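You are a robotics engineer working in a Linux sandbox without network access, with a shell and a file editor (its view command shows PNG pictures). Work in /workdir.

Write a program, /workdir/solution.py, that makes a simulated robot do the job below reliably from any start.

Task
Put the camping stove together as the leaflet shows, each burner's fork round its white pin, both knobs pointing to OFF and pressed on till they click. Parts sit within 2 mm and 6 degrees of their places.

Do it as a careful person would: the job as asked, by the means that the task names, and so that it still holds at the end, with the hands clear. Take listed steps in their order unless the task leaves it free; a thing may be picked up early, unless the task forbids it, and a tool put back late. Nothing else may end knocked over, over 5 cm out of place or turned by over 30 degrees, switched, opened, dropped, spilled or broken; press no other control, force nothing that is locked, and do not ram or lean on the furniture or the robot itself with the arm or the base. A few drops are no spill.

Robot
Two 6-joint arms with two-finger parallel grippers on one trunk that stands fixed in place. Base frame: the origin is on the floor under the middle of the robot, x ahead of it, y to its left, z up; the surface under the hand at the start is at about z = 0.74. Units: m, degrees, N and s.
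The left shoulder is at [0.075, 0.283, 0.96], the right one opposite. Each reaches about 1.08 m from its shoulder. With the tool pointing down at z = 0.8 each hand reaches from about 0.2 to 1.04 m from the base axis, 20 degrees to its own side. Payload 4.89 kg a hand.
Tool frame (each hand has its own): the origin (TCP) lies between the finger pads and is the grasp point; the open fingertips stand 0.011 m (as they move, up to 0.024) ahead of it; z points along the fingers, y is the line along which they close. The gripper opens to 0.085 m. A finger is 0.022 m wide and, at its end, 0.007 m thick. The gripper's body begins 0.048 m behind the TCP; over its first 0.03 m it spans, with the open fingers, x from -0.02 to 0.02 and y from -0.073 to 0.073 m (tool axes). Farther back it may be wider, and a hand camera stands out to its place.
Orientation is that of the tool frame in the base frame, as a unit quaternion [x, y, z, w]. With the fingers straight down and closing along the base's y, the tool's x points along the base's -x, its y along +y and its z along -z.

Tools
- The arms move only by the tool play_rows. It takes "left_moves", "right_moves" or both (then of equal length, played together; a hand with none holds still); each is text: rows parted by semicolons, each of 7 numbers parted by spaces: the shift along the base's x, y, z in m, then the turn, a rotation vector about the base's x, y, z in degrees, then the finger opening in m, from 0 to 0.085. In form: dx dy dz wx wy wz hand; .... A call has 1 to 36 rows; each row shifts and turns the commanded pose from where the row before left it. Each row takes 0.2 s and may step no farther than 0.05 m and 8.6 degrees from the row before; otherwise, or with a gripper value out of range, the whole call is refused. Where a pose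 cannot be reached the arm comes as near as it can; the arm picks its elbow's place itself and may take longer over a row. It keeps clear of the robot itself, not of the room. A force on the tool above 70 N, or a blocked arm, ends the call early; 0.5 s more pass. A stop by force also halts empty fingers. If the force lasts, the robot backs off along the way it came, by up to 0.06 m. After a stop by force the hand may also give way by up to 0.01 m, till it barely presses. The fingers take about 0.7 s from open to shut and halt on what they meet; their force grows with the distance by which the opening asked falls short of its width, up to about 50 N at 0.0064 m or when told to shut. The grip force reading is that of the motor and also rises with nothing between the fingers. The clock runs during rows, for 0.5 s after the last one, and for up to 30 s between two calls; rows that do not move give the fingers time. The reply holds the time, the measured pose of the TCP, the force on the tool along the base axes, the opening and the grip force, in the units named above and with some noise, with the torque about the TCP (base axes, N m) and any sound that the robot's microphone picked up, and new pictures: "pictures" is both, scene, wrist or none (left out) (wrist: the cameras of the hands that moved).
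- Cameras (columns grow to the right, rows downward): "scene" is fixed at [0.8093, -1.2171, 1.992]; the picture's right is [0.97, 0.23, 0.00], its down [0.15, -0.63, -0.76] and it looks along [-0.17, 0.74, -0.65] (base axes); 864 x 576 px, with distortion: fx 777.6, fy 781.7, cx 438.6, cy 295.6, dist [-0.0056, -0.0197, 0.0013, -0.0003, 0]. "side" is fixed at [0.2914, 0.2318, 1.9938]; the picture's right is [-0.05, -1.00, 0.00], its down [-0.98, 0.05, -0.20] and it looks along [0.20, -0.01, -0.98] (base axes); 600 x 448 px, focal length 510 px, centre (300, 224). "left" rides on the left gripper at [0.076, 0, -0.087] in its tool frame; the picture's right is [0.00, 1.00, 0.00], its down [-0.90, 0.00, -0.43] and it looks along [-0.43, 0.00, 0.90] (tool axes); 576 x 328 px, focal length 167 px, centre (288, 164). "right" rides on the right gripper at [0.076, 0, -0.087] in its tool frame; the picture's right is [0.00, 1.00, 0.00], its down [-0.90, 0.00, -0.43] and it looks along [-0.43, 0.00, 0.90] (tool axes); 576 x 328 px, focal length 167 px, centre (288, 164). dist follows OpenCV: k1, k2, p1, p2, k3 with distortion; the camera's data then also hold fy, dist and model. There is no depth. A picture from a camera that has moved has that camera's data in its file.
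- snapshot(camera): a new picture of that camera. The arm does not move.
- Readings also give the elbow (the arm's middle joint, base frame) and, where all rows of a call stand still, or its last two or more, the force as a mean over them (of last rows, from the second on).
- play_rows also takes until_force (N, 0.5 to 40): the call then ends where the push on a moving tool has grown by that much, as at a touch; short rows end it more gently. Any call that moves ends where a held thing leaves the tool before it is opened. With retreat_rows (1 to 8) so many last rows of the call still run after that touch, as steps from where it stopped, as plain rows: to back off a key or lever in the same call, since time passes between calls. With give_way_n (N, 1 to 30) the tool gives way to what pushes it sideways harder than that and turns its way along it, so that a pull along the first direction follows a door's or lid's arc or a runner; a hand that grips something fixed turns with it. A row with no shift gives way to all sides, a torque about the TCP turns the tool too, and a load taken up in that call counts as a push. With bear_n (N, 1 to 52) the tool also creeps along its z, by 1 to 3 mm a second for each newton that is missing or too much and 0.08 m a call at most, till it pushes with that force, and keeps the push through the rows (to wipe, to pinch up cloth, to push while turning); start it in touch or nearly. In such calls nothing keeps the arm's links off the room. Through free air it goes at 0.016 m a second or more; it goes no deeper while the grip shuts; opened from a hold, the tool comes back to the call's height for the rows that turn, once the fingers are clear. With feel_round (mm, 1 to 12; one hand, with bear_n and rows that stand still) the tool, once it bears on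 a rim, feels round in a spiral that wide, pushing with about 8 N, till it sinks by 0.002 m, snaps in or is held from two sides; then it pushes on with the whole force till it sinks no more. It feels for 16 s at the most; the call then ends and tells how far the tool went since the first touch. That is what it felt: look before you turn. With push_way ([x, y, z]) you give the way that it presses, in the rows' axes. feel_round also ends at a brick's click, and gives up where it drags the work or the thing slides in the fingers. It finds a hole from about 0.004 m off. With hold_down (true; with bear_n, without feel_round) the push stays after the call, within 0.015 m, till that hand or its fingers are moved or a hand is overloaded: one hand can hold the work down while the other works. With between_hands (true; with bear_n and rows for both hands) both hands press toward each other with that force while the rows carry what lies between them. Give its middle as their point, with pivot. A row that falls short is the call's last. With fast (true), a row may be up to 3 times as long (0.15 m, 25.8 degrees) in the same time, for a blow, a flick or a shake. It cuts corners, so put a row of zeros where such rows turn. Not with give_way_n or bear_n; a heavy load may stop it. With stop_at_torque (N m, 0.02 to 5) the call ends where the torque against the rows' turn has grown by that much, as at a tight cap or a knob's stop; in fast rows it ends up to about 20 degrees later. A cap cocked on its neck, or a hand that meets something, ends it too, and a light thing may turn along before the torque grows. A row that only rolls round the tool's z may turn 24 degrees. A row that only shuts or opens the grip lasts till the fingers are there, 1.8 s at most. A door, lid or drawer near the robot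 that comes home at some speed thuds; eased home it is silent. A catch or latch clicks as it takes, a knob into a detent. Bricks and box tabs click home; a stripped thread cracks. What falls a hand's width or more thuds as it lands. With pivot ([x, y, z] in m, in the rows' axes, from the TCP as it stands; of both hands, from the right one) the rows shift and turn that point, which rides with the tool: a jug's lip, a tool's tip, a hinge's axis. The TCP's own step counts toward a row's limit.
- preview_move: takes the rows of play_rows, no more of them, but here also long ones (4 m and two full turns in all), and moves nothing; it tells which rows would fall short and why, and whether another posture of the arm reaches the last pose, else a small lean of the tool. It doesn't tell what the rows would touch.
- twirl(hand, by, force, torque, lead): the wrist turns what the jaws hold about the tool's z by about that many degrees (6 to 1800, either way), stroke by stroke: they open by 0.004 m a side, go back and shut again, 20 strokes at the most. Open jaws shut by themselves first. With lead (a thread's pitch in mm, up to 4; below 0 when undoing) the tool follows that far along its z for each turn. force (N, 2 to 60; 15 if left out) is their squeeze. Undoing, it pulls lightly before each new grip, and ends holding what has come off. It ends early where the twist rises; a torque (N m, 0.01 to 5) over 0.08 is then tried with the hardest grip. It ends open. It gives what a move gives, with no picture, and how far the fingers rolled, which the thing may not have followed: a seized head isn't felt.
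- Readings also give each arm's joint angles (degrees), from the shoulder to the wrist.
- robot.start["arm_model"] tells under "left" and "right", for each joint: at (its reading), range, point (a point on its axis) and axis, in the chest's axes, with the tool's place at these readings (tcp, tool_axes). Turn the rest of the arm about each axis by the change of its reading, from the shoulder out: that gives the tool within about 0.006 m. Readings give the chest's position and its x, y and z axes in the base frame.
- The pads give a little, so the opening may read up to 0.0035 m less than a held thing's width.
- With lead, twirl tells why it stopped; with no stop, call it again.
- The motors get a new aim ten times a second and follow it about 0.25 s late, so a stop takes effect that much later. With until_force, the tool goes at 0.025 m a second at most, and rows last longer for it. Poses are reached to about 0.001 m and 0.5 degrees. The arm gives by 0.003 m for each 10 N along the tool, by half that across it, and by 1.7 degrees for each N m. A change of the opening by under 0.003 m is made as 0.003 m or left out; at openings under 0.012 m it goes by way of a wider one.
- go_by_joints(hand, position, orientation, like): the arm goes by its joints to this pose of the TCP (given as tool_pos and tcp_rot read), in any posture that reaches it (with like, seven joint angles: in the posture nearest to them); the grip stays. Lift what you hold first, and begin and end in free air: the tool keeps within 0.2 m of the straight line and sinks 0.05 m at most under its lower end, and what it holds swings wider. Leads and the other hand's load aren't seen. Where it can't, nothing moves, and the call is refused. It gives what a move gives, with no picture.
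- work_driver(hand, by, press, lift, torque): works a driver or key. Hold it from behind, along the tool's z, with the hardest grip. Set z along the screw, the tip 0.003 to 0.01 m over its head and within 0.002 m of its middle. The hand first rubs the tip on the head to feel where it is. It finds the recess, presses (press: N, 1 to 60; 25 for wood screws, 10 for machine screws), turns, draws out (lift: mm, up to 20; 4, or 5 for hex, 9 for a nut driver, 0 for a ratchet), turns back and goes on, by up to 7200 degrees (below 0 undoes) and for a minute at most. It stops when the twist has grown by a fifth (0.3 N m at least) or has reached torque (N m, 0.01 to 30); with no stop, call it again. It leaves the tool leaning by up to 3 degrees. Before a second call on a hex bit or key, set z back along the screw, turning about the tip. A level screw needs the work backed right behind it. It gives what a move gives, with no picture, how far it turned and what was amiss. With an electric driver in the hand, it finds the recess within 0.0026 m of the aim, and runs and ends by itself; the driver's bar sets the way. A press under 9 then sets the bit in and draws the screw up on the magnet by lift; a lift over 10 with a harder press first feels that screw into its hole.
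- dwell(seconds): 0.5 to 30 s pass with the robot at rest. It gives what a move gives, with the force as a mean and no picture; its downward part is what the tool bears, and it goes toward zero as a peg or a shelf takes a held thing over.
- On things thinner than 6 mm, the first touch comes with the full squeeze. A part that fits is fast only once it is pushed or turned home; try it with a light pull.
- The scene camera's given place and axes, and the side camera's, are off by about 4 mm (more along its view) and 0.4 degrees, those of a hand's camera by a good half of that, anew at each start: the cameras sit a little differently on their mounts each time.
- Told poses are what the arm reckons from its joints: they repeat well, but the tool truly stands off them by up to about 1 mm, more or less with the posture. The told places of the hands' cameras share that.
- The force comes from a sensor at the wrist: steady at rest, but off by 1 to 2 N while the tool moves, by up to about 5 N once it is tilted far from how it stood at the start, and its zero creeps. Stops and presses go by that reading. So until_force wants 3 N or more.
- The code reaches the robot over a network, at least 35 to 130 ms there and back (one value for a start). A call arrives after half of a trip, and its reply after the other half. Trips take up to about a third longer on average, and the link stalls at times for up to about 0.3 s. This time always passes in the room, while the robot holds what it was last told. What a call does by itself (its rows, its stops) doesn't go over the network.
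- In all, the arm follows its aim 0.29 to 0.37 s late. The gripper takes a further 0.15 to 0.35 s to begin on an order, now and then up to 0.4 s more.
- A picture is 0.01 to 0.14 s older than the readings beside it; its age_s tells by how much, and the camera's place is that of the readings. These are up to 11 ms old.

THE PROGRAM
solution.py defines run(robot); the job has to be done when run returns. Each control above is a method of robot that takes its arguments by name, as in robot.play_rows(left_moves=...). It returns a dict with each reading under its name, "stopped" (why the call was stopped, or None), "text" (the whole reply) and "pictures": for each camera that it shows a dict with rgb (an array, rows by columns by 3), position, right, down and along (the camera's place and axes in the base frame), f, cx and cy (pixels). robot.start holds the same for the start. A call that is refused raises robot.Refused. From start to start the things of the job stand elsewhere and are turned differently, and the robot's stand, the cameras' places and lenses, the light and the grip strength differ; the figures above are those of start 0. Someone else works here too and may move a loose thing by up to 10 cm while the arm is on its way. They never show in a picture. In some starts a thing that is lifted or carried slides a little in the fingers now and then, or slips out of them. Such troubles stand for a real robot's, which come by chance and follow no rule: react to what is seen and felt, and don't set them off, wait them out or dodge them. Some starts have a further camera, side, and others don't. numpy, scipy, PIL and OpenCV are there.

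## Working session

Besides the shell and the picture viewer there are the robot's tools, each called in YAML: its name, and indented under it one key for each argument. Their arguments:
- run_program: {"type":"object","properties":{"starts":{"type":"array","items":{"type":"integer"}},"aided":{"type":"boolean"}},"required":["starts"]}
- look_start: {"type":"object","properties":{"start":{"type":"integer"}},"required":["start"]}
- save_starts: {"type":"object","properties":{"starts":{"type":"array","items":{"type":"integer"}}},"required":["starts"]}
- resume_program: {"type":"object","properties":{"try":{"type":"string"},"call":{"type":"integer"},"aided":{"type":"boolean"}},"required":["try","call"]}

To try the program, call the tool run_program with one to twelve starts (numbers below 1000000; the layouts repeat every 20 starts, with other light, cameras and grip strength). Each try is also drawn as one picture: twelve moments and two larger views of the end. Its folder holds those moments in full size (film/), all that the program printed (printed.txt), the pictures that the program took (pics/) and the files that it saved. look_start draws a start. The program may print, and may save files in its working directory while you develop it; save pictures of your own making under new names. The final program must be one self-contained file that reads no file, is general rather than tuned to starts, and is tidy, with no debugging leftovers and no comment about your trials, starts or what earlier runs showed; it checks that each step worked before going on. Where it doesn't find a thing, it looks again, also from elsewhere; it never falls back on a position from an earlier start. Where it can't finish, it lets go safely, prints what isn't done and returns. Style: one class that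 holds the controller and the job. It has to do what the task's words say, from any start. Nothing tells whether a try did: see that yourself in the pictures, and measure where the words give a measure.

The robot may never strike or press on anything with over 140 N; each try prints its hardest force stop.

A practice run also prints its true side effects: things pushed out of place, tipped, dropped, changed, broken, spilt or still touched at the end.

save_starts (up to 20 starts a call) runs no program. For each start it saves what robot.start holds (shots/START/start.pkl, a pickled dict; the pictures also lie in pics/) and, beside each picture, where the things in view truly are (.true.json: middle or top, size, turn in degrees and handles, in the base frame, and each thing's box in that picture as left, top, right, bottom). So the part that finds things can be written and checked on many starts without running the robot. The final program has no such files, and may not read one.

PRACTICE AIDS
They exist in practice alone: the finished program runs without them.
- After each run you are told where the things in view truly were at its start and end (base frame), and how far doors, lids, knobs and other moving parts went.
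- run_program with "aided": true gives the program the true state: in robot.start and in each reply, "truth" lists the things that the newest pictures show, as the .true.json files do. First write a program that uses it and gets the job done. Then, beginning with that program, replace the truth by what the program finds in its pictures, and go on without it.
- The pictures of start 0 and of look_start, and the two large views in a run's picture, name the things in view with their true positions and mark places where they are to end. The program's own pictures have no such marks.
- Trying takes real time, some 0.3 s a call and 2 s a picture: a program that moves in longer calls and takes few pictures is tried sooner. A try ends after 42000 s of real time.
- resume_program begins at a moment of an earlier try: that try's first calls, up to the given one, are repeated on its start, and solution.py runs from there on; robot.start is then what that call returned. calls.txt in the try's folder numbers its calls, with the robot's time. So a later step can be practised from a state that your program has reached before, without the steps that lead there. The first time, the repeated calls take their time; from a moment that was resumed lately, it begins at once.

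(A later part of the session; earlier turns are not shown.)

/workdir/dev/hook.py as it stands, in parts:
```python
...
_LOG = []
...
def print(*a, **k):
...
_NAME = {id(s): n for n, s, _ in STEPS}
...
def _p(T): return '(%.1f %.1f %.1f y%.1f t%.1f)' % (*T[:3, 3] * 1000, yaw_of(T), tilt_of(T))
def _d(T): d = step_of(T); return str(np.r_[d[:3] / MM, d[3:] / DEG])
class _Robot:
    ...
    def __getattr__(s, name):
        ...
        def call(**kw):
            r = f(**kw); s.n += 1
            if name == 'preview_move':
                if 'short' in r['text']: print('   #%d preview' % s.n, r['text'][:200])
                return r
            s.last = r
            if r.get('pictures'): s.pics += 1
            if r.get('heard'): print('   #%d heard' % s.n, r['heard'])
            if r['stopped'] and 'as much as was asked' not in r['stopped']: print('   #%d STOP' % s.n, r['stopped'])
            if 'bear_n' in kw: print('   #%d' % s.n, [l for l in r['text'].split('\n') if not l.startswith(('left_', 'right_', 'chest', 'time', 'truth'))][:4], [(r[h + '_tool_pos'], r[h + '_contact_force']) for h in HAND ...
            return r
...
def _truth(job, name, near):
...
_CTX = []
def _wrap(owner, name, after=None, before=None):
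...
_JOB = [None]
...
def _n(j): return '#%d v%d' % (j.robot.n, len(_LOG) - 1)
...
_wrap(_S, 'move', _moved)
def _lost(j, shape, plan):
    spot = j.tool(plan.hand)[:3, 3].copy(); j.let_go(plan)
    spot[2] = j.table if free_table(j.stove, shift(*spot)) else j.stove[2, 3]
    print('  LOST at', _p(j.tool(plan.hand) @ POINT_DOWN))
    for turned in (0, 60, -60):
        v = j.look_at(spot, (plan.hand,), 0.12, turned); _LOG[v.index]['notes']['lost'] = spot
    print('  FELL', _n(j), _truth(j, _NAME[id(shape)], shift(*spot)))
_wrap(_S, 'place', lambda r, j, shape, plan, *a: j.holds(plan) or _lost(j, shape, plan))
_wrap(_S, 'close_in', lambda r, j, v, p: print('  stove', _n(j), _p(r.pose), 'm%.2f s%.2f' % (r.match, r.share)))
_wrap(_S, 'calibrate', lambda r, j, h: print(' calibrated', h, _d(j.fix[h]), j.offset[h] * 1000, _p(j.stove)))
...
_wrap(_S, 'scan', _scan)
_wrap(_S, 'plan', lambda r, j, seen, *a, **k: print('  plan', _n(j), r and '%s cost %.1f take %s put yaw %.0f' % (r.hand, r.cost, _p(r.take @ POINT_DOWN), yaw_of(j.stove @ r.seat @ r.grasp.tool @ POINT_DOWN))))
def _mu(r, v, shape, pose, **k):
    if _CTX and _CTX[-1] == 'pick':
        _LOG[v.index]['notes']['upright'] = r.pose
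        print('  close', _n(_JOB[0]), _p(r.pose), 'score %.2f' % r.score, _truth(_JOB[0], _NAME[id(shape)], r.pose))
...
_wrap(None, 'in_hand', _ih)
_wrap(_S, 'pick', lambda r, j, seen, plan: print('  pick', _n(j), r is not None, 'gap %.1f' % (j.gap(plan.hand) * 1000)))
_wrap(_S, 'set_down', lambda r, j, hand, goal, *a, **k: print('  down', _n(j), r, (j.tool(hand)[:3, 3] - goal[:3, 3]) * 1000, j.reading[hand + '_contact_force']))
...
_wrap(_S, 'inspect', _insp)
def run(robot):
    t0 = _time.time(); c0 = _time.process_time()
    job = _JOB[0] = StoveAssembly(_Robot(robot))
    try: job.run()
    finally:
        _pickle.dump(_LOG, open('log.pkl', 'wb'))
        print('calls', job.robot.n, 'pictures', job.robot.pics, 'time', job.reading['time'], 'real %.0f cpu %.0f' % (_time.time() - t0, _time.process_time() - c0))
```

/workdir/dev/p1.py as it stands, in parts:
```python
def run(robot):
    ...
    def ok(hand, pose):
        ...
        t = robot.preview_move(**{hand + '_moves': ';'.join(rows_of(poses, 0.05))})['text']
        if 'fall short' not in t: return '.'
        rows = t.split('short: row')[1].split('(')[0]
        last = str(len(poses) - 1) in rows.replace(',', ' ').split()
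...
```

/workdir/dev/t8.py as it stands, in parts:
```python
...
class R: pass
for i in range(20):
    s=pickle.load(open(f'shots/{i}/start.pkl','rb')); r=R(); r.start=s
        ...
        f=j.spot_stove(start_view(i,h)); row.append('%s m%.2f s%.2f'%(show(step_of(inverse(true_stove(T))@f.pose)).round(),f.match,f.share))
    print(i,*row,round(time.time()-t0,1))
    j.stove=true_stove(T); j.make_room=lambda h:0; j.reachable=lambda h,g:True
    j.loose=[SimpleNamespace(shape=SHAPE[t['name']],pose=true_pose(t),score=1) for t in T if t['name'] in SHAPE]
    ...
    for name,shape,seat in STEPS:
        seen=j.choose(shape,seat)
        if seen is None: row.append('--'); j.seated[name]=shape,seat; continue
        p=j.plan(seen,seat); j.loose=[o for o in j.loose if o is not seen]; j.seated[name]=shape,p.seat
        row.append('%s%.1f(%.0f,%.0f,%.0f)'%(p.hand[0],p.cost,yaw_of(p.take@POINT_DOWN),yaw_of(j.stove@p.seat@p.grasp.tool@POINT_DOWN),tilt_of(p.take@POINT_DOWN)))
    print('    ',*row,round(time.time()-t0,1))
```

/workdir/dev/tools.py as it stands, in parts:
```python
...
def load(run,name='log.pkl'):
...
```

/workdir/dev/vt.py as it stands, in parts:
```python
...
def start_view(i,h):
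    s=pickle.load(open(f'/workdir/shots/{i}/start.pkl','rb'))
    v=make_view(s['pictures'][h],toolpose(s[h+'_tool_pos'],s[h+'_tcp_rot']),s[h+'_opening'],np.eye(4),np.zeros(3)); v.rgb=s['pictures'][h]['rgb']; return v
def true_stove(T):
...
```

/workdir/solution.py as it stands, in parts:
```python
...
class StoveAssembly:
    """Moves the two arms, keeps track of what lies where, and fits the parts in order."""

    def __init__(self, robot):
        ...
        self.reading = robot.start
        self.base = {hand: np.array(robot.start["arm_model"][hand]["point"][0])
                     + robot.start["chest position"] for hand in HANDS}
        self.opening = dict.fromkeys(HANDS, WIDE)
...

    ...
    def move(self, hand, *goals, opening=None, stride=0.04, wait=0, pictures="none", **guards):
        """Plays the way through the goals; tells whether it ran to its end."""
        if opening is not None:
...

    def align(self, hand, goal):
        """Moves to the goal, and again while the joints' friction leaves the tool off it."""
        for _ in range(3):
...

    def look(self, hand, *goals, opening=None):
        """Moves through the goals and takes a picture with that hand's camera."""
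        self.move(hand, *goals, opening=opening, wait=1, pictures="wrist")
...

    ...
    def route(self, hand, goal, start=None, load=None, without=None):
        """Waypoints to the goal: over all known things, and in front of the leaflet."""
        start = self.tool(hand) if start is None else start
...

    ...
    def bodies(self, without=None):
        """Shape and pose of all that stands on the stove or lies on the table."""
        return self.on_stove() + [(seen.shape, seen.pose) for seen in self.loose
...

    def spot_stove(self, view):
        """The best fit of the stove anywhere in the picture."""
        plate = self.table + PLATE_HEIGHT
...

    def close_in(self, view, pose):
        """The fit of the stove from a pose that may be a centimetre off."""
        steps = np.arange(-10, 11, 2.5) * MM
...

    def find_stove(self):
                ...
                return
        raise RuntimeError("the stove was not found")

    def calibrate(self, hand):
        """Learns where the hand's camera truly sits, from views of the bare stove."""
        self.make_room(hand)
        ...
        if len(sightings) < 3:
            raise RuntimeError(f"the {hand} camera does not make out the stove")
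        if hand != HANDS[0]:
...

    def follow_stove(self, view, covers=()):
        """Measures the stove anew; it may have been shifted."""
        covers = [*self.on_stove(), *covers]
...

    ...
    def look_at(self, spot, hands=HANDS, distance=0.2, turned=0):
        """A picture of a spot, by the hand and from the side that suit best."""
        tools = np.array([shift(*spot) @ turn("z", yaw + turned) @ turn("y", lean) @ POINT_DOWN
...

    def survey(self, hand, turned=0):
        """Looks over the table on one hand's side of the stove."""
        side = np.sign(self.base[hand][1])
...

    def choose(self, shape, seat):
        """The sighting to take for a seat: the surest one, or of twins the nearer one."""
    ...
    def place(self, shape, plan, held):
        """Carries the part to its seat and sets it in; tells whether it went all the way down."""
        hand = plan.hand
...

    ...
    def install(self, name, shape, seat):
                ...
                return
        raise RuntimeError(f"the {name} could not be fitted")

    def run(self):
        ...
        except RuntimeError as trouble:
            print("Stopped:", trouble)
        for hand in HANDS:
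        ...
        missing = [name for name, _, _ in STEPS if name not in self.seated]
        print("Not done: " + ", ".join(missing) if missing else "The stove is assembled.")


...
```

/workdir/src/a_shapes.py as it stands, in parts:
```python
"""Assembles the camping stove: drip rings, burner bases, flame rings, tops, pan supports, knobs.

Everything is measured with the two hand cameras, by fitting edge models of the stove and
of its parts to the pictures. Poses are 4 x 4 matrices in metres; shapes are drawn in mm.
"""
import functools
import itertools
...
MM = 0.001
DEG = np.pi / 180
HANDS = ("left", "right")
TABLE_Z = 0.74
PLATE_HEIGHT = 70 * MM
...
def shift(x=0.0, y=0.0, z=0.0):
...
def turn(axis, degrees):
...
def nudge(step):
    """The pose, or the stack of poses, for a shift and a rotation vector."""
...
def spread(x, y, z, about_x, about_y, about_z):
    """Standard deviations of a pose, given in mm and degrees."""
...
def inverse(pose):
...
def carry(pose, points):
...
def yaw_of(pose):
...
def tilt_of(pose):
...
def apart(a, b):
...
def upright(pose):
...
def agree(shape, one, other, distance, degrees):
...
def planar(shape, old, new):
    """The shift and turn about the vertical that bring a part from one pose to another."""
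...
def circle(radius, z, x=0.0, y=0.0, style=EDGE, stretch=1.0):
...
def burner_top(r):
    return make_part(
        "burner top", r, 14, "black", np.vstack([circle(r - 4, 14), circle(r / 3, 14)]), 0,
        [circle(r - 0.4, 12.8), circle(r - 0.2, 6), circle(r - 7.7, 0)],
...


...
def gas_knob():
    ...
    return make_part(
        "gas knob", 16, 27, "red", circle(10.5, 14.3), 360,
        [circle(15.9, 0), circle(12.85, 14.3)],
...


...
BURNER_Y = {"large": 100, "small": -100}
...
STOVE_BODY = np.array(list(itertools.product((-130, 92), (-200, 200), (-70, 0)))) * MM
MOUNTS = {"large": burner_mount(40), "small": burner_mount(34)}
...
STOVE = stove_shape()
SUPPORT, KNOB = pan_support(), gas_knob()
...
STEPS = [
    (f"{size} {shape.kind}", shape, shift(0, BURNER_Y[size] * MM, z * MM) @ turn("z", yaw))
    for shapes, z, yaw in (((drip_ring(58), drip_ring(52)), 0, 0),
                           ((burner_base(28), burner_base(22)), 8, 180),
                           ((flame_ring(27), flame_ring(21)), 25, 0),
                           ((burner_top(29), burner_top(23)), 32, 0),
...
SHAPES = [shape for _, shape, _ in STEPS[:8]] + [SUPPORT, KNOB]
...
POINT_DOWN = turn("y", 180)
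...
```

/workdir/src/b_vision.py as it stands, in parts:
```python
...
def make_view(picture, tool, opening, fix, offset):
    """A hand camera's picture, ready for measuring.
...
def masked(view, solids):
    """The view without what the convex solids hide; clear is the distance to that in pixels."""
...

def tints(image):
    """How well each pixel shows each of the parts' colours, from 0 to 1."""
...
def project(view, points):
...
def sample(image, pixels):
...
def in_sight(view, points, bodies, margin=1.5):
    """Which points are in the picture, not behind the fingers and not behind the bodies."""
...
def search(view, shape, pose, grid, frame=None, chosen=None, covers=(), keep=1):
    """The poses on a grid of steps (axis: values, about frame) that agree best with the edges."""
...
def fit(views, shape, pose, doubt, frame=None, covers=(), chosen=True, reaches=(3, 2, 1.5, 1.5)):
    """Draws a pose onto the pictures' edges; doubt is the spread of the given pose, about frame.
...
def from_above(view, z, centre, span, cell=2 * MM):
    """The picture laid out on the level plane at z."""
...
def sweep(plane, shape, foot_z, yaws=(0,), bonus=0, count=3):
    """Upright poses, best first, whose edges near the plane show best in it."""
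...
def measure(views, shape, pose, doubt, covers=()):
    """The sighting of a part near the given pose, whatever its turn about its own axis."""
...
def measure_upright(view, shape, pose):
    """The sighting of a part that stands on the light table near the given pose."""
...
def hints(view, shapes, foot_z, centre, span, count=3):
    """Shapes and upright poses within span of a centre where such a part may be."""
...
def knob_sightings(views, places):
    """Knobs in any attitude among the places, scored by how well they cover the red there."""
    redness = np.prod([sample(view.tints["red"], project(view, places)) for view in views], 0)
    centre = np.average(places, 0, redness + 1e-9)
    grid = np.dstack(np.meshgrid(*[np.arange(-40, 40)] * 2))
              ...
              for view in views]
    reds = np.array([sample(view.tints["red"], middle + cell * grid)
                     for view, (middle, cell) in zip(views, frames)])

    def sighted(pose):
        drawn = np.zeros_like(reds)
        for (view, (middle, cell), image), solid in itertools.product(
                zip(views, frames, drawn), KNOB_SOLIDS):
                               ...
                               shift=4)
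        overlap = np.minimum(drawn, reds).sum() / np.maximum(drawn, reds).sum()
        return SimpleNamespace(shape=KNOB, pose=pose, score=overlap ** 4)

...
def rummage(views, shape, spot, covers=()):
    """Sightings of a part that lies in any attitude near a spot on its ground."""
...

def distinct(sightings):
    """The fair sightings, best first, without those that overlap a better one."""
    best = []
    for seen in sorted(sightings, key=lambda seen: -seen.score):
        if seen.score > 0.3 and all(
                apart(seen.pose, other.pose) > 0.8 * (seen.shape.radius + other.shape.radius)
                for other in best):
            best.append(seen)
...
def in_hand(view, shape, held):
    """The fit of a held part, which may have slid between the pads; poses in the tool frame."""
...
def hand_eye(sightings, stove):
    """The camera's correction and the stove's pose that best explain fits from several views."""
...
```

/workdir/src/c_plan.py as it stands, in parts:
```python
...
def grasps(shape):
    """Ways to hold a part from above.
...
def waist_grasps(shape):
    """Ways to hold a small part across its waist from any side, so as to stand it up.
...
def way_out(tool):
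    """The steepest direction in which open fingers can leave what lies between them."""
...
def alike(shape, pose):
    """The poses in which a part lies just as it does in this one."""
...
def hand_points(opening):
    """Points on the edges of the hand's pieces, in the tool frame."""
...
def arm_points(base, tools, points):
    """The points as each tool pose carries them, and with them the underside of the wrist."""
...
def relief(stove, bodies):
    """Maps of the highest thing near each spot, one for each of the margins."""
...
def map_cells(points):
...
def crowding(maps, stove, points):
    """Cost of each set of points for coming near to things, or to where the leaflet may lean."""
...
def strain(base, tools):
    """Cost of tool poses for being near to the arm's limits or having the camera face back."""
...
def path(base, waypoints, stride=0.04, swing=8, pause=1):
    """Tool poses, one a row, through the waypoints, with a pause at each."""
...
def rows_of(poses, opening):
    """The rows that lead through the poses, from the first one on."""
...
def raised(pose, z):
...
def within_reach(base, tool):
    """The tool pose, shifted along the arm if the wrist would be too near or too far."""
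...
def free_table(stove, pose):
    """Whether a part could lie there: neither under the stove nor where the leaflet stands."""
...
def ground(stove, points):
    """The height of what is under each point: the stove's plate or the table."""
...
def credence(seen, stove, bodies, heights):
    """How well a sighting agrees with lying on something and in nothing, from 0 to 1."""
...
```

View /workdir/m.png

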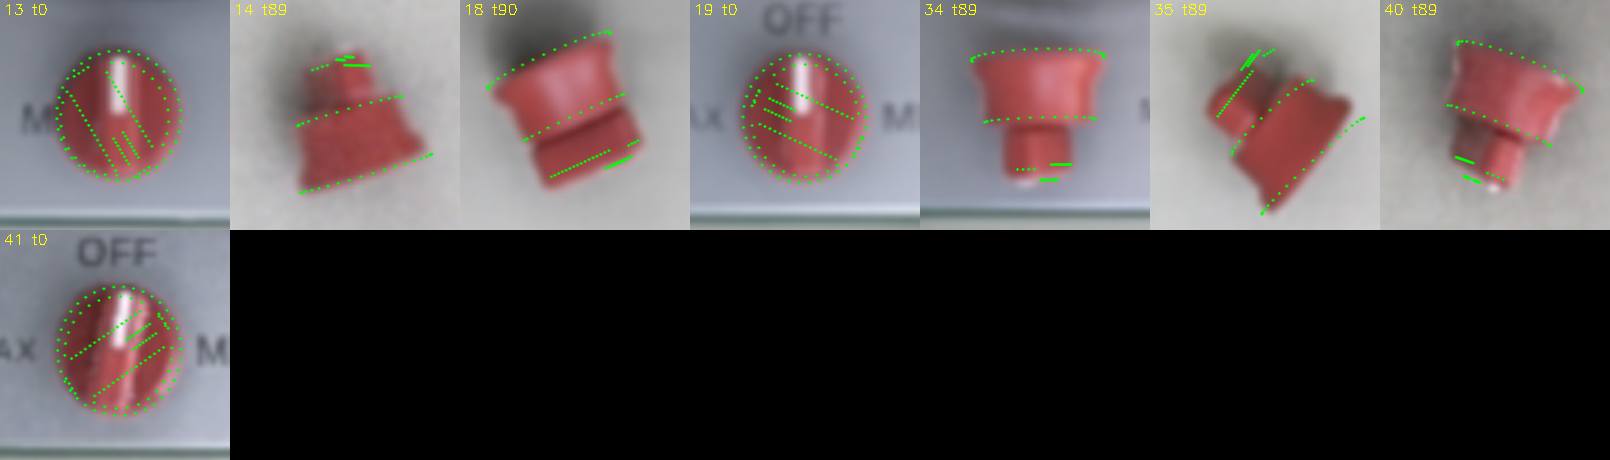

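```bash
cd /workdir; python3 - <<'E'
p='src/b_vision.py'; s=open(p).read()
s=s.replace('''    redness = np.prod([sample(view.tints["red"], project(view, places)) for view in views], 0)
    centre = np.average(places, 0, redness + 1e-9)''','''    redness = np.mean([sample(view.tints["red"], project(view, places)) for view in views], 0)
    centre = np.average(places, 0, redness ** 6 + 1e-9)''')
s=s.replace('''    reds = np.array([sample(view.tints["red"], middle + cell * grid)
                     for view, (middle, cell) in zip(views, frames)])
''','''    reds, clear = np.swapaxes([
        [sample(layer, middle + cell * grid) for layer in (view.tints["red"], view.clear)]
        for view, (middle, cell) in zip(views, frames)], 0, 1)
''')
s=s.replace('''        drawn = np.zeros_like(reds)
''','''        drawn = np.zeros(reds.shape, np.float32)
''')
s=s.replace('''        overlap = np.minimum(drawn, reds).sum() / np.maximum(drawn, reds).sum()
''','''        overlap = np.minimum(drawn, reds)[clear > 0].sum() / max(
            np.maximum(drawn, reds)[clear > 0].sum(), 500)
''')
s=s.replace('''def tints(image):''','''def anchored(view, frame):
    """The view with its camera's pose counted in another frame."""
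    return SimpleNamespace(**{**vars(view), "camera": inverse(frame) @ view.camera})


def tints(image):''')
s=s.replace('''def distinct(sightings):
    """The fair sightings, best first, without those that overlap a better one."""
    best = []
    for seen in sorted(sightings, key=lambda seen: -seen.score):
        if seen.score > 0.3 and all(
                apart(seen.pose, other.pose) > 0.8 * (seen.shape.radius + other.shape.radius)
                for other in best):''','''def convincing(seen):
    """Whether a sighting scores well enough; any dark patch looks a little like a burner top."""
    return seen.score > (0.5 if seen.shape.kind == "burner top" else 0.35)


def distinct(sightings):
    """The convincing sightings, best first, without those that overlap a better one."""
    best = []
    for seen in sorted(filter(convincing, sightings), key=lambda seen: -seen.score):
        if all(apart(seen.pose, other.pose) > 0.8 * (seen.shape.radius + other.shape.radius)
               for other in best):''')
open(p,'w').write(s)
E
cat > src/d_job.py <<'E'


# ---------------------------------------------------------------- the job

WIDE = 0.085
TOO_COSTLY = 28
# How far over its seat a part is lined up, in mm.
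HOVER = {"drip ring": 40, "burner base": 18, "flame ring": 13, "burner top": 12,
         "pan support": 12, "gas knob": 20}
# Spots in the stove's frame: where the cameras look, and where a part may be set aside.
LOOKOUTS = [(x, side * y, -PLATE_HEIGHT) for side in (1, -1)
            for x, y in ((-0.21, 0.1), (-0.17, 0.38), (0.06, 0.42))]
PLATE_LOOKOUTS = [(-0.03, 0.1, 0), (-0.03, -0.1, 0)]
SPARE_SPOTS = [(x, y, -PLATE_HEIGHT) for x in (-0.205, -0.13, -0.05, 0.03)
               for y in np.arange(-0.42, 0.43, 0.06)]


class StoveAssembly:
    """Moves the two arms, keeps track of what lies where, and fits the parts in order."""

    def __init__(self, robot):
        self.robot = robot
        self.reading = robot.start
        self.base = {hand: np.array(robot.start["arm_model"][hand]["point"][0])
                     + robot.start["chest position"] for hand in HANDS}
        self.opening = dict.fromkeys(HANDS, WIDE)
        self.fix = dict.fromkeys(HANDS, np.eye(4))
        self.offset = dict.fromkeys(HANDS, np.zeros(3))
        self.stove = None
        self.table = TABLE_Z
        self.loose = []
        self.seated = {}
        self.doubts = collections.Counter()
        self.setbacks = 0
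        self.random = np.random.default_rng(0)
        self.heard = ""

    # ------------------------------------------------------------ moving

    def tool(self, hand):
        pose = shift(*self.reading[hand + "_tool_pos"] + self.offset[hand])
        pose[:3, :3] = Rotation.from_quat(self.reading[hand + "_tcp_rot"]).as_matrix()
        return pose

    def gap(self, hand):
        return max(self.reading[hand + "_opening"], 0)

    def move(self, hand, *goals, opening=None, stride=0.04, wait=0, pictures="none", **guards):
        """Plays the way through the goals; tells whether it ran to its end."""
        if opening is not None:
            self.opening[hand] = opening
        poses = path(self.base[hand], [self.tool(hand), *goals], stride)
        rows = rows_of(poses + poses[-1:] * wait, self.opening[hand])
        for first in range(0, len(rows), 36):
            try:
                self.reading = self.robot.play_rows(
                    **{hand + "_moves": ";".join(rows[first:first + 36])}, **guards,
                    pictures=pictures if first + 36 >= len(rows) else "none")
            except self.robot.Refused:
                self.reading = {**self.reading, "pictures": None}
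                return False
            self.heard += str(self.reading.get("heard") or "")
            if self.reading["stopped"]:
                return False
        return True

    def align(self, hand, goal):
        """Moves to the goal, and again while the joints' friction leaves the tool off it."""
        for _ in range(3):
            if not self.move(hand, goal, until_force=10) or apart(self.tool(hand), goal) < 0.5 * MM:
                break

    def lower(self, hand, z, forces=(5, 10), slack=2 * MM):
        """Goes straight down till it meets something; tells whether that was at the height z."""
        for force in forces:
            self.move(hand, raised(self.tool(hand), z - 4 * MM), stride=0.004, until_force=force)
            if self.tool(hand)[2, 3] < z + slack:
                return True
        return False

    def look(self, hand, *goals, **options):
        """Moves through the goals and takes a picture with that hand's camera."""
        self.move(hand, *goals, wait=1, pictures="wrist", **options)
        picture = (self.reading.get("pictures") or {}).get(hand)
        if picture is None or self.reading["stopped"]:
            picture = self.robot.snapshot(camera=hand)["pictures"][hand]
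        return self.view(hand, picture)

    def view(self, hand, picture):
        return make_view(picture, self.tool(hand), self.gap(hand), self.fix[hand],
                         self.offset[hand])

    def headroom(self, hand, tools, points):
        """How far, at the least, the arm stays above all known things in these poses."""
        points = arm_points(self.base[hand], tools, points)
        heights = relief(self.stove, self.bodies())[-1][map_cells(points)]
        return (points[..., 2] - np.maximum(heights, self.table)).min()

    def route(self, hand, goal, start=None, load=None):
        """Waypoints to the goal: over all known things, and in front of the leaflet."""
        start = self.tool(hand) if start is None else start
        corners = [start, goal]
        for pose in (start, goal) if apart(start, goal) > 0.06 else ():
            behind = (inverse(self.stove) @ pose)[0, 3] - 0.03
            if behind > 0.03:
                corners.insert(-1, shift(*-behind * self.stove[:3, 0]) @ pose)
        level = np.array(path(self.base[hand], [raised(pose, 0) for pose in corners], 0.01))
        if load is None:
            z = max(0.034 - self.headroom(hand, level, hand_points(WIDE)),
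                    np.clip(goal[2, 3], self.table + 0.11, self.table + 0.2))
        else:
            sag = 0.13 * np.linalg.norm(load[:, :2], axis=1).max()
            z = 0.014 + sag - self.headroom(hand, level, np.vstack([hand_points(0.06), load]))
        return [raised(pose, max(z, pose[2, 3])) for pose in corners] + [goal]

    def reachable(self, hand, goals):
        poses = path(self.base[hand], [self.tool(hand), *goals], 0.25, 50, pause=0)
        rows = ";".join(rows_of(poses, self.opening[hand]))
        try:
            return "fall short" not in self.robot.preview_move(**{hand + "_moves": rows})["text"]
        except self.robot.Refused:
            return False

    def park(self, hand):
        x, y, _ = self.base[hand]
        goal = shift(x + 0.33, y + 0.22 * np.sign(y), self.table + 0.36) @ POINT_DOWN
        if np.linalg.norm(self.tool(hand)[:3, 3] - goal[:3, 3]) > 0.03:
            self.move(hand, *self.route(hand, goal))

    def make_room(self, hand):
        self.park(HANDS[1 - HANDS.index(hand)])

    def look_at(self, spot, hands=HANDS, distance=0.2, turned=0):
        """A picture of a spot, by the hand and from the side that suit best."""
        tools = np.array([shift(*spot) @ turn("z", yaw + turned) @ turn("y", lean) @ POINT_DOWN
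                          @ shift(-0.045, 0, -distance)
                          for yaw in (0, -30, 30) for lean in (10, 0, 20, -10, -25)])
        crowded = crowding(relief(self.stove, self.bodies()), self.stove,
                           carry(tools, hand_points(WIDE)))
        costs = np.array([crowded + strain(self.base[hand], tools) for hand in hands])
        best, pick = np.unravel_index((costs + 0.02 * np.arange(len(tools))).argmin(), costs.shape)
        hand = hands[best]
        self.make_room(hand)
        goal = within_reach(self.base[hand], tools[pick])
        goal[2, 3] += max(0.025 - self.headroom(hand, goal, hand_points(WIDE)), 0)
        return self.look(hand, *self.route(hand, goal), opening=WIDE)

    def look_round(self, spot):
        """Yields pictures of a spot from above and from three sides."""
        for step in ((0, 0), (0, 0.1), (0, -0.1), (-0.09, 0)):
            yield self.look_at(spot + self.stove[:3, :2] @ step, distance=0.09)

    # ------------------------------------------------------------ finding the stove

    def spot_stove(self, view):
        """The best fit of the stove anywhere in the picture."""
        plate = self.table + PLATE_HEIGHT
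        plane = from_above(view, plate + 3 * MM, view.camera[:3, 3] + (0.15, 0, 0), 0.55, 3 * MM)
        guesses = sweep(plane, STOVE, plate, range(-180, 180, 3), count=2)
        guesses += [pose @ shift(-0.042) @ turn("z", 180) for pose in guesses]
        return max((self.close_in(view, pose) for pose in guesses), key=lambda seen: seen.match)

    def close_in(self, view, pose):
        """The fit of the stove from a pose that may be a centimetre off."""
        steps = np.arange(-10, 11, 2.5) * MM
        pose = search(view, STOVE, pose, {0: steps, 1: steps, 2: steps[1::3],
                                          5: np.arange(-1.5, 2, 1.5) * DEG})[0]
        return fit([view], STOVE, pose, spread(5, 5, 5, 1, 1, 2))

    def find_stove(self):
        pictures = self.robot.start["pictures"]
        views = itertools.chain(
            (self.view(hand, pictures[hand]) for hand in HANDS if hand in pictures),
            (self.look(hand, raised(self.tool(hand), z), shift(x, y, z) @ POINT_DOWN, opening=WIDE)
             for x in (0.5, 0.7, 0.4) for z in (self.table + 0.32,)
             for hand, y in (("left", 0.2), ("right", -0.25), ("left", 0.5), ("right", 0.0))))
        for view in views:
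            seen = self.spot_stove(view)
            if seen.match > 0.28 and seen.share > 0.4:
                self.stove = upright(seen.pose)
                return
        raise RuntimeError("the stove was not found")

    def calibrate(self, hand):
        """Learns where the hand's camera truly sits, from views of the bare stove."""
        self.make_room(hand)
        known = self.stove
        spot = self.stove @ shift(-0.04, 0.03 * np.sign(self.base[hand][1]), 0.1)
        sightings = []
        for yaw, lean in ((0, 0), (0, 25), (75, 10), (0, -25), (-75, 10), (30, -15), (-30, 20)):
            pose = shift(*spot[:3, 3]) @ turn("z", yaw) @ turn("y", lean) @ POINT_DOWN
            view = self.look(hand, *self.route(hand, within_reach(self.base[hand], pose)),
                             opening=WIDE)
            seen = self.close_in(view, self.stove) if sightings else self.spot_stove(view)
            if seen.match > 0.35:
                sightings.append((view, seen))
                self.fix[hand], stove = hand_eye(sightings, upright(seen.pose))
                self.stove = upright(stove)
            if len(sightings) == 5:
                break
        if len(sightings) < 3:
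            raise RuntimeError(f"the {hand} camera does not make out the stove")
        if hand != HANDS[0]:
            self.offset[hand] = known[:3, 3] - self.stove[:3, 3]
            self.stove = known
        self.table = self.stove[2, 3] - PLATE_HEIGHT

    def follow_stove(self, view, covers=()):
        """Measures the stove anew; it may have been shifted."""
        covers = [*self.on_stove(), *covers]
        seen = fit([view], STOVE, self.stove, spread(3, 3, 0.7, 0.05, 0.05, 1), covers=covers)
        if seen.match < 0.25:
            seen = max(seen, self.spot_stove(view), key=lambda seen: seen.match)
        if seen.match > 0.25:
            self.stove = upright(seen.pose)

    # ------------------------------------------------------------ finding the parts

    def fitted(self, without=None):
        """Shape and pose, in the stove's frame, of all that stands on the stove."""
        return ([(MOUNTS[size], shift(0, y * MM, 0)) for size, y in BURNER_Y.items()]
                + [body for name, body in self.seated.items() if name != without])

    def on_stove(self):
        return [(shape, self.stove @ pose) for shape, pose in self.fitted()]

    def bodies(self, without=None):
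        """Shape and pose of all that stands on the stove or lies on the table."""
        return self.on_stove() + [(seen.shape, seen.pose) for seen in self.loose
                                  if seen is not without]

    def forget(self, seen):
        self.loose = [other for other in self.loose if other is not seen]

    def stands(self, seen):
        return tilt_of(seen.pose) < 1 and abs(seen.pose[2, 3] - self.table) < 4 * MM

    def wanted(self, shape):
        return sum(other is shape and name not in self.seated for name, other, _ in STEPS)

    def scan(self, view, centre, span):
        """Renews what is known of the parts that stand on the table within span of a centre."""
        view = masked(view, [carry(self.stove, STOVE_BODY)])
        sightings = [measure_upright(view, shape, pose) for shape, pose in hints(
            view, filter(self.wanted, SHAPES), self.table, centre, span)]
        sightings = [seen for seen in sightings if free_table(self.stove, seen.pose)]
        for seen in self.loose:
            in_view = (abs(seen.pose[:2, 3] - centre[:2]).max() < span - seen.shape.radius
                       and in_sight(view, carry(seen.pose, seen.shape.points), []).mean() > 0.8)
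            sightings.append(measure_upright(view, seen.shape, seen.pose) if in_view else seen)
        self.loose = distinct(sightings)

    def survey(self, hand):
        """Looks over the table on one hand's side of the stove."""
        for lookout in LOOKOUTS:
            if lookout[1] * self.base[hand][1] > 0:
                spot = carry(self.stove, lookout)
                self.scan(self.look_at(spot, (hand,)), spot, 0.26)

    def make_out(self, views, shape, spot):
        """The likeliest way in which a part lies near a spot, on the stove or on the table."""
        spot = np.r_[spot[:2], ground(self.stove, spot)]
        if spot[2] < self.stove[2, 3]:
            views = [masked(view, [carry(self.stove, STOVE_BODY)]) for view in views]
        bodies = self.bodies()
        heights = relief(self.stove, bodies)[1]
        sightings = rummage(views, shape, spot, bodies)
        for seen in sightings:
            seen.score *= credence(seen, self.stove, bodies, heights)
        return max(sightings, key=lambda seen: seen.score)

    def leads(self, shape, near, turned):
        """Yields what may be a missing part: first near a spot, then farther and farther off."""
        lookouts = sorted(carry(self.stove, LOOKOUTS + PLATE_LOOKOUTS),
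                          key=lambda spot: np.linalg.norm(spot[:2] - near[:2]))
        known = [(seen.shape, seen.pose) for seen in self.loose] + [
            body for body in self.on_stove() if body[0] is shape]
        levels = self.table, self.stove[2, 3]
        for spot in (np.r_[near[:2], ground(self.stove, near)], *lookouts):
            view = self.look_at(spot, distance=self.table + 0.21 - spot[2], turned=turned)
            for level in sorted(levels, key=lambda level: abs(level - spot[2])):
                for _, pose in hints(view, [shape], level, spot, 0.22, 5):
                    if abs(ground(self.stove, pose[:3, 3]) - level) < 0.01 and all(
                            apart(pose, other) > 0.012 for _, other in known):
                        yield self.make_out([view], shape, pose[:3, 3])

    def examine(self, lead):
        """What pictures from several sides make of a lead."""
        middle = carry(lead.pose, (0, 0, lead.shape.height / 2))
        self.loose.append(lead)
        views = list(self.look_round(middle))
        self.forget(lead)
        seen = self.make_out(views, lead.shape, middle)
        if tilt_of(seen.pose) < 20 and seen.pose[2, 3] < self.table + 5 * MM:
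            level = measure_upright(views[0], seen.shape, raised(upright(seen.pose), self.table))
            if level.score > 0.8 * seen.score:
                return level
        return seen

    def hunt(self, shape, near):
        """Finds a part that is not where it was known to be, however it lies."""
        for least, turned in ((0.42, 0), (0.22, 45)):
            for lead in self.leads(shape, near, turned):
                if lead.score > least:
                    seen = self.examine(lead)
                    if convincing(seen):
                        return seen
        raise RuntimeError(f"a {shape.kind} cannot be found")

    # ------------------------------------------------------------ handling

    def plan(self, seen, seats, ways):
        """Hand, grasp and tool poses that take a part most safely to one of the seats."""
        maps = relief(self.stove, self.bodies(without=seen))

        def costs(hand, grasp, poses):
            base, tools = self.base[hand], poses @ grasp.tool
            cost = strain(base, tools) + self.random.uniform(0, self.setbacks, len(tools))
            fair = cost < TOO_COSTLY
            if fair.any():
                cost[fair] += crowding(maps, self.stove,
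                                       arm_points(base, tools[fair], hand_points(grasp.opening)))
            return cost

        lying, plans = alike(seen.shape, seen.pose), []
        for grasp, hand in itertools.product(ways, HANDS):
            take = costs(hand, grasp, lying)
            plans += [SimpleNamespace(cost=grasp.cost + take[i], hand=hand, grasp=grasp,
                                      take=lying[i] @ grasp.tool)
                      for i in take.argsort()[:3] if take[i] < TOO_COSTLY]
        plans = sorted(plans, key=lambda plan: plan.cost)[:200]
        for plan in plans:
            put = costs(plan.hand, plan.grasp, self.stove @ seats @ plan.grasp.rest)
            plan.seat = seats[put.argmin()] @ plan.grasp.rest
            plan.cost += put.min() if put.min() < TOO_COSTLY else np.inf
        for plan in sorted(plans, key=lambda plan: plan.cost)[:25]:
            if plan.cost == np.inf:
                break
            self.make_room(plan.hand)
            put = self.stove @ plan.seat @ plan.grasp.tool
            if self.reachable(plan.hand, self.route(plan.hand, plan.take)
                              + self.route(plan.hand, put, start=plan.take)):
                return plan
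        return None

    def holds(self, plan):
        return abs(self.gap(plan.hand) - plan.grasp.width) < min(3.5 * MM, 0.6 * plan.grasp.width)

    def approach(self, shape, seat):
        """Brings a hand over a part for the seat, planning anew until it lies as planned."""
        for _ in range(5):
            surest = sorted((seen for seen in self.loose if seen.shape is shape),
                            key=lambda seen: -seen.score)[:self.wanted(shape)]
            if not surest:
                break
            seen = min(surest, key=lambda seen: apart(seen.pose, self.stove @ seat))
            plan = self.plan(seen, alike(shape, seat), grasps(shape))
            spot = seen.pose[:3, 3]
            view = self.look_at(spot, (plan.hand,) if plan else HANDS, 0.1 + shape.height)
            self.scan(view, spot, 0.2)
            for now in self.loose:
                if now.shape is shape and agree(shape, now.pose, seen.pose, 8 * MM, 12):
                    if plan:
                        plan.take = planar(shape, seen.pose, now.pose) @ plan.take
                    return now, plan
        return None, None

    def grip(self, seen, plan):
        """Shuts the fingers on the part; returns its pose in the tool frame, or None."""
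        hand, grasp, shape = plan.hand, plan.grasp, seen.shape
        way = way_out(plan.take)
        hover = shift(*(0.035 if self.stands(seen) else 0.06) * way) @ plan.take
        view = self.look(hand, *self.route(hand, hover), opening=grasp.opening)
        if self.stands(seen):
            now = measure_upright(view, shape, seen.pose)
            if now.score < 0.3 or not agree(shape, now.pose, seen.pose, 8 * MM, 12):
                return None
            plan.take = planar(shape, seen.pose, now.pose) @ plan.take
        self.align(hand, shift(*0.028 * way) @ plan.take)
        self.move(hand, plan.take, stride=0.006, until_force=8)
        if np.linalg.norm(self.tool(hand)[:3, 3] - plan.take[:3, 3]) < 2.5 * MM:
            self.move(hand, opening=0, wait=2)
            if self.holds(plan):
                self.forget(seen)
                held = inverse(self.tool(hand)) @ plan.take @ inverse(grasp.tool)
                held[1, 3] = inverse(grasp.tool)[1, 3]
                return held
        self.let_go(plan)
        return None

    def lift(self, plan, height):
        """Lifts the held part a little; tells whether it came along freely."""
        free = self.move(plan.hand, shift(0, 0, height) @ self.tool(plan.hand), until_force=15)
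        return free and self.holds(plan)

    def let_go(self, plan):
        """Opens the fingers, draws them out and takes a picture."""
        self.move(plan.hand, opening=plan.grasp.opening, wait=2)
        tool = self.tool(plan.hand)
        return self.look(plan.hand, shift(*0.04 * way_out(tool)) @ tool)

    def put_down(self, shape, plan, held, goal):
        """Carries the held part to a tool pose at the table and lowers it there."""
        way = self.route(plan.hand, goal, load=carry(held, shape.hull))
        self.move(plan.hand, *way[:-1])
        if self.holds(plan):
            self.lower(plan.hand, goal[2, 3], slack=6 * MM)

    def place(self, shape, plan, held):
        """Carries the part to its seat and sets it in; tells whether it went all the way down."""
        hand, hover = plan.hand, HOVER[shape.kind] * MM
        goal = self.stove @ plan.seat @ inverse(held)
        aims = [(0, 0), (0, 0), (1.5, 0), (-1.5, 0), (0, 1.5), (0, -1.5)]
        for _ in range(12):
            above = shift(0, 0, hover + 8 * MM) @ goal
            if apart(self.tool(hand), goal) > 8 * MM:
                view = self.look(hand, *self.route(hand, above, load=carry(held, shape.hull))[:-1])
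            else:
                view = self.look(hand, above, until_force=8)
            if not (aims and self.holds(plan)):
                break
            now = in_hand(view, shape, held)
            held = now.pose if now.slid else held
            self.follow_stove(view, [(shape, view.tool @ now.pose)])
            goal = self.stove @ plan.seat @ inverse(now.pose)
            if apart(view.tool, goal) < 2.5 * MM and view.tool[2, 3] < goal[2, 3] + hover + 0.015:
                self.align(hand, shift(*np.multiply(aims.pop(0), MM), hover - 3 * MM) @ goal)
                if self.set_in(shape, hand, goal[2, 3]) and self.holds(plan):
                    return True
        return False

    def set_in(self, shape, hand, z):
        """Lowers the held part into its seat; a knob is pressed on till it clicks."""
        if shape is not KNOB:
            return self.lower(hand, z)
        self.heard = ""
        if not self.lower(hand, z, (5, 12, 20), 5 * MM):
            return False
        for force in (30, 52, 52):
            if not self.clicked():
                self.move(hand, wait=8, bear_n=force, push_way=[0, 0, -1])
        push = max(self.reading[hand + "_contact_force"][2], 0)
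        self.move(hand, shift(0, 0, 0.3 * MM * push) @ self.tool(hand), stride=0.005)
        return self.clicked()

    def clicked(self):
        return "snap" in self.heard or "click" in self.heard

    # ------------------------------------------------------------ putting right

    def set_aside(self, seen):
        """Stands a part on a free spot of the table; returns where it was last."""
        shape = seen.shape
        room = np.vstack([circle(share * (shape.radius / MM + 22), 5)[:, :3] * MM
                          for share in (0.2, 0.5, 0.75, 1)])
        spots = np.array([shift(*spot) for spot in SPARE_SPOTS])
        spots = spots[crowding(relief(self.stove, self.bodies(without=seen)), self.stove,
                               carry(self.stove @ spots, room)) < 2]
        spots = sorted(spots, key=lambda spot: apart(self.stove @ spot, seen.pose))[:18:2]
        ways = waist_grasps(shape) + ([] if shape is KNOB else grasps(shape))
        plan = spots and self.plan(seen, np.array(
            [spot @ turn("z", yaw) for spot in spots for yaw in range(0, 360, 30)]), ways)
        if not plan:
            raise RuntimeError(f"a {shape.kind} lies where it cannot be taken")
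        held = self.grip(seen, plan)
        self.forget(seen)
        if held is not None:
            if self.lift(plan, 0.07):
                self.put_down(shape, plan, held, self.stove @ plan.seat @ inverse(held))
            self.let_go(plan)
        return self.tool(plan.hand)[:3, 3]

    def recover(self, shape, near):
        """Finds a part that has gone astray and sees to it that it stands on the table."""
        for _ in range(7):
            seen = self.hunt(shape, near)
            self.loose.append(seen)
            if self.stands(seen):
                return
            near = self.set_aside(seen)
            self.setbacks += 1
        raise RuntimeError(f"a {shape.kind} has fallen and cannot be stood up")

    def sits(self, name, view=None):
        """Whether a fitted part is seen in its seat; while in doubt, more pictures are taken."""
        shape, seat = self.seated[name]
        middle = carry(self.stove @ seat, (0, 0, shape.height / 2))
        views = []
        for view in itertools.chain([view] if view else [], self.look_round(middle)):
            self.follow_stove(view)
            views.append(anchored(view, self.stove))
            seen = measure(views, shape, seat, spread(1, 1, 1, 2, 2, 3), self.fitted(without=name))
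            if (seen.score > 0.3 and agree(shape, seen.pose, seat, 1.8 * MM, 5)
                    and tilt_of(seen.pose) < 4 and abs(seen.pose[2, 3] - seat[2, 3]) < 2 * MM):
                return True
        return False

    def check(self, name, view=None):
        """Takes a part off again, twice at the most, if it does not sit; its support goes first."""
        if self.doubts[name] > 2 or self.sits(name, view):
            return
        self.doubts[name] += 1
        if self.doubts[name] <= 2:
            for other in (name.replace("burner top", "pan support"), name):
                if other in self.seated:
                    shape, seat = self.seated.pop(other)
                    self.recover(shape, (self.stove @ seat)[:3, 3])

    def review(self):
        """Checks the fitted parts that show; each of the first six steps' is hidden by the next."""
        for index, (name, _, _) in enumerate(STEPS):
            if name in self.seated and not (index < 6 and STEPS[index + 2][0] in self.seated):
                self.check(name)

    # ------------------------------------------------------------ the steps

    def install(self, name, shape, seat):
        """One attempt at a step; if it fails, the part is left standing on the table."""
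        seen, plan = self.approach(shape, seat)
        if plan is None:
            self.recover(shape, self.set_aside(seen) if seen else self.stove[:3, 3])
            return
        held = self.grip(seen, plan)
        if held is None:
            return
        placed = self.lift(plan, 0.015) and self.place(shape, plan, held)
        if not placed and self.holds(plan):
            self.put_down(shape, plan, held, plan.take)
        view = self.let_go(plan)
        if placed:
            self.seated[name] = shape, plan.seat
            self.check(name, view)
        else:
            self.recover(shape, view.tool[:3, 3])
            self.review()

    def assemble(self):
        """Works on the first step that is not done, until all are done and seen to hold."""
        attempts = collections.Counter()
        while len(self.seated) < len(STEPS):
            name, shape, seat = next(step for step in STEPS if step[0] not in self.seated)
            self.setbacks = attempts[name]
            attempts[name] += 1
            if attempts[name] > 9:
                raise RuntimeError(f"the {name} could not be fitted")
            self.install(name, shape, seat)
            if len(self.seated) == len(STEPS):
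                self.review()

    def run(self):
        try:
            self.find_stove()
            for hand in HANDS:
                self.calibrate(hand)
                self.survey(hand)
            self.assemble()
        except (RuntimeError, self.robot.Refused) as trouble:
            print("Stopped:", trouble)
        for hand in HANDS if self.stove is not None else ():
            self.park(hand)
        missing = [name for name, _, _ in STEPS if name not in self.seated or self.doubts[name] > 2]
        print("Not done: " + ", ".join(missing) if missing else "The stove is assembled.")


def run(robot):
    StoveAssembly(robot).run()
E
sed -i 's/^import functools/import collections\nimport functools/' src/a_shapes.py
python3 - <<'E'
p='/workdir/dev/hook.py'; s=open(p).read()
a=s.index('def _lost('); b=s.index("_wrap(_S, 'close_in'")
s=s[:a]+s[b:]
s=s.replace("if _CTX and _CTX[-1] == 'pick':","if _CTX and _CTX[-1] == 'grip':")
a=s.index("_wrap(_S, 'pick'"); b=s.index('def run(robot):')
s=s[:a]+'''_wrap(_S, 'grip', lambda r, j, seen, plan: print('  grip', _n(j), r is not None, 'gap %.1f' % (j.gap(plan.hand) * 1000)))
_wrap(_S, 'lift', lambda r, j, plan, h: r or print('  LIFT failed', _n(j), 'gap %.1f' % (j.gap(plan.hand) * 1000)))
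_wrap(_S, 'lower', lambda r, j, hand, z, *a, **k: print('  down', _n(j), r, '%.1f' % ((j.tool(hand)[2, 3] - z) * 1000), j.reading[hand + '_contact_force']))
_wrap(_S, 'place', lambda r, j, shape, plan, *a, **k: print('  place', _n(j), r, 'gap %.1f' % (j.gap(plan.hand) * 1000), _p(j.tool(plan.hand) @ POINT_DOWN)))
_wrap(_S, 'let_go', lambda r, j, plan: None, before=lambda j, plan: abs(j.reading[plan.hand + '_contact_force'][2]) > 12 and print('  loaded let_go', j.reading[plan.hand + '_contact_force']))
def _ms(r, views, shape, pose, *a, **k):
    if _CTX and _CTX[-1] == 'sits':
        j = _JOB[0]; _LOG[views[-1].index]['notes']['seat'] = (_NAME[id(shape)], pose, r.pose)
        print('  sits?', _n(j), _NAME[id(shape)], len(views), _d(nudge([0,0,0,0,0,yaw_of(pose)*DEG]) @ inverse(pose) @ r.pose @ nudge([0,0,0,0,0,-yaw_of(pose)*DEG])), 'score %.2f' % r.score, _truth(j, _NAME[id(shape)], j.stove @ pose))
_wrap(None, 'measure', _ms)
_wrap(_S, 'sits', lambda r, j, name, *a: r or print('  NOT SITTING', name, _n(j)))
def _mo(r, j, views, shape, spot):
    _LOG[views[-1].index]['notes'].setdefault('make_out', []).append((_NAME[id(shape)], [v.index for v in views], spot, r.pose, r.score, [(_NAME[id(s.shape)], s.pose) for s in j.loose]))
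    print('  make_out', _n(j), len(views), _NAME[id(shape)], _p(r.pose), 'score %.2f' % r.score, _truth(j, _NAME[id(shape)], r.pose) if len(views) > 1 else '')
_wrap(_S, 'make_out', _mo)
_wrap(_S, 'hunt', lambda r, j, shape, near: print('  FOUND', _n(j), _NAME[id(shape)], _p(r.pose), 'score %.2f' % r.score, 'stands' * j.stands(r).__int__(), 'rel', (inverse(j.stove) @ r.pose)[:3, 3] * 1000, _truth(j, _NAME[id(shape)], r.pose)), before=lambda j, shape, near: print('  HUNT', _n(j), _NAME[id(shape)], near * 1000))
_wrap(_S, 'set_aside', before=lambda j, seen: print('  ASIDE', _n(j), _NAME[id(seen.shape)]))
_wrap(_S, 'review', before=lambda j: print(' review', _n(j)))
'''+s[b:]
s=s.replace("r and '%s cost %.1f take %s put yaw %.0f' % (r.hand, r.cost, _p(r.take @ POINT_DOWN), yaw_of(j.stove @ r.seat @ r.grasp.tool @ POINT_DOWN))","r and '%s cost %.1f take %s put %s w%.0f rest %.0f' % (r.hand, r.cost, _p(r.take @ POINT_DOWN), _p(j.stove @ r.seat @ r.grasp.tool @ POINT_DOWN), r.grasp.width * 1000, tilt_of(r.seat))")
open(p,'w').write(s)
E
sh dev/build.sh; awk 'length>100' src/*.py
python3 - <<'E'
p='/workdir/dev/t8.py'; s=open(p).read()
s=s.replace("for i in range(20):","for i in map(int,sys.argv[1:]):")
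a=s.index("    row=[]\n"); b=s.index("    j.stove=true_stove")
s=s[:a]+s[b:]
s=s.replace("seen=j.choose(shape,seat)","seen=min([o for o in j.loose if o.shape is shape],key=lambda o:apart(o.pose,j.stove@seat),default=None)").replace("j.plan(seen,seat)","j.plan(seen,alike(shape,seat),grasps(shape))").replace("print('    ',","print(i,")
open(p,'w').write(s)
E
(python3 dev/t8.py 0 1 2 3 4 5 6 7 8 9 > /tmp/a.txt 2>&1 &  python3 dev/t8.py 10 11 12 13 14 15 16 17 18 19 > /tmp/b.txt 2>&1; wait); cat /tmp/a.txt /tmp/b.txt
```

```text
1614 solution.py
Traceback (most recent call last):
  File "/workdir/dev/t8.py", line 12, in <module>
    p=j.plan(seen,alike(shape,seat),grasps(shape)); j.loose=[o for o in j.loose if o is not seen]; j.seated[name]=shape,p.seat
                                                                                                                        ^^^^^^
AttributeError: 'NoneType' object has no attribute 'seat'
Traceback (most recent call last):
  File "/workdir/dev/t8.py", line 12, in <module>
    p=j.plan(seen,alike(shape,seat),grasps(shape)); j.loose=[o for o in j.loose if o is not seen]; j.seated[name]=shape,p.seat
                                                                                                                        ^^^^^^
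AttributeError: 'NoneType' object has no attribute 'seat'
```

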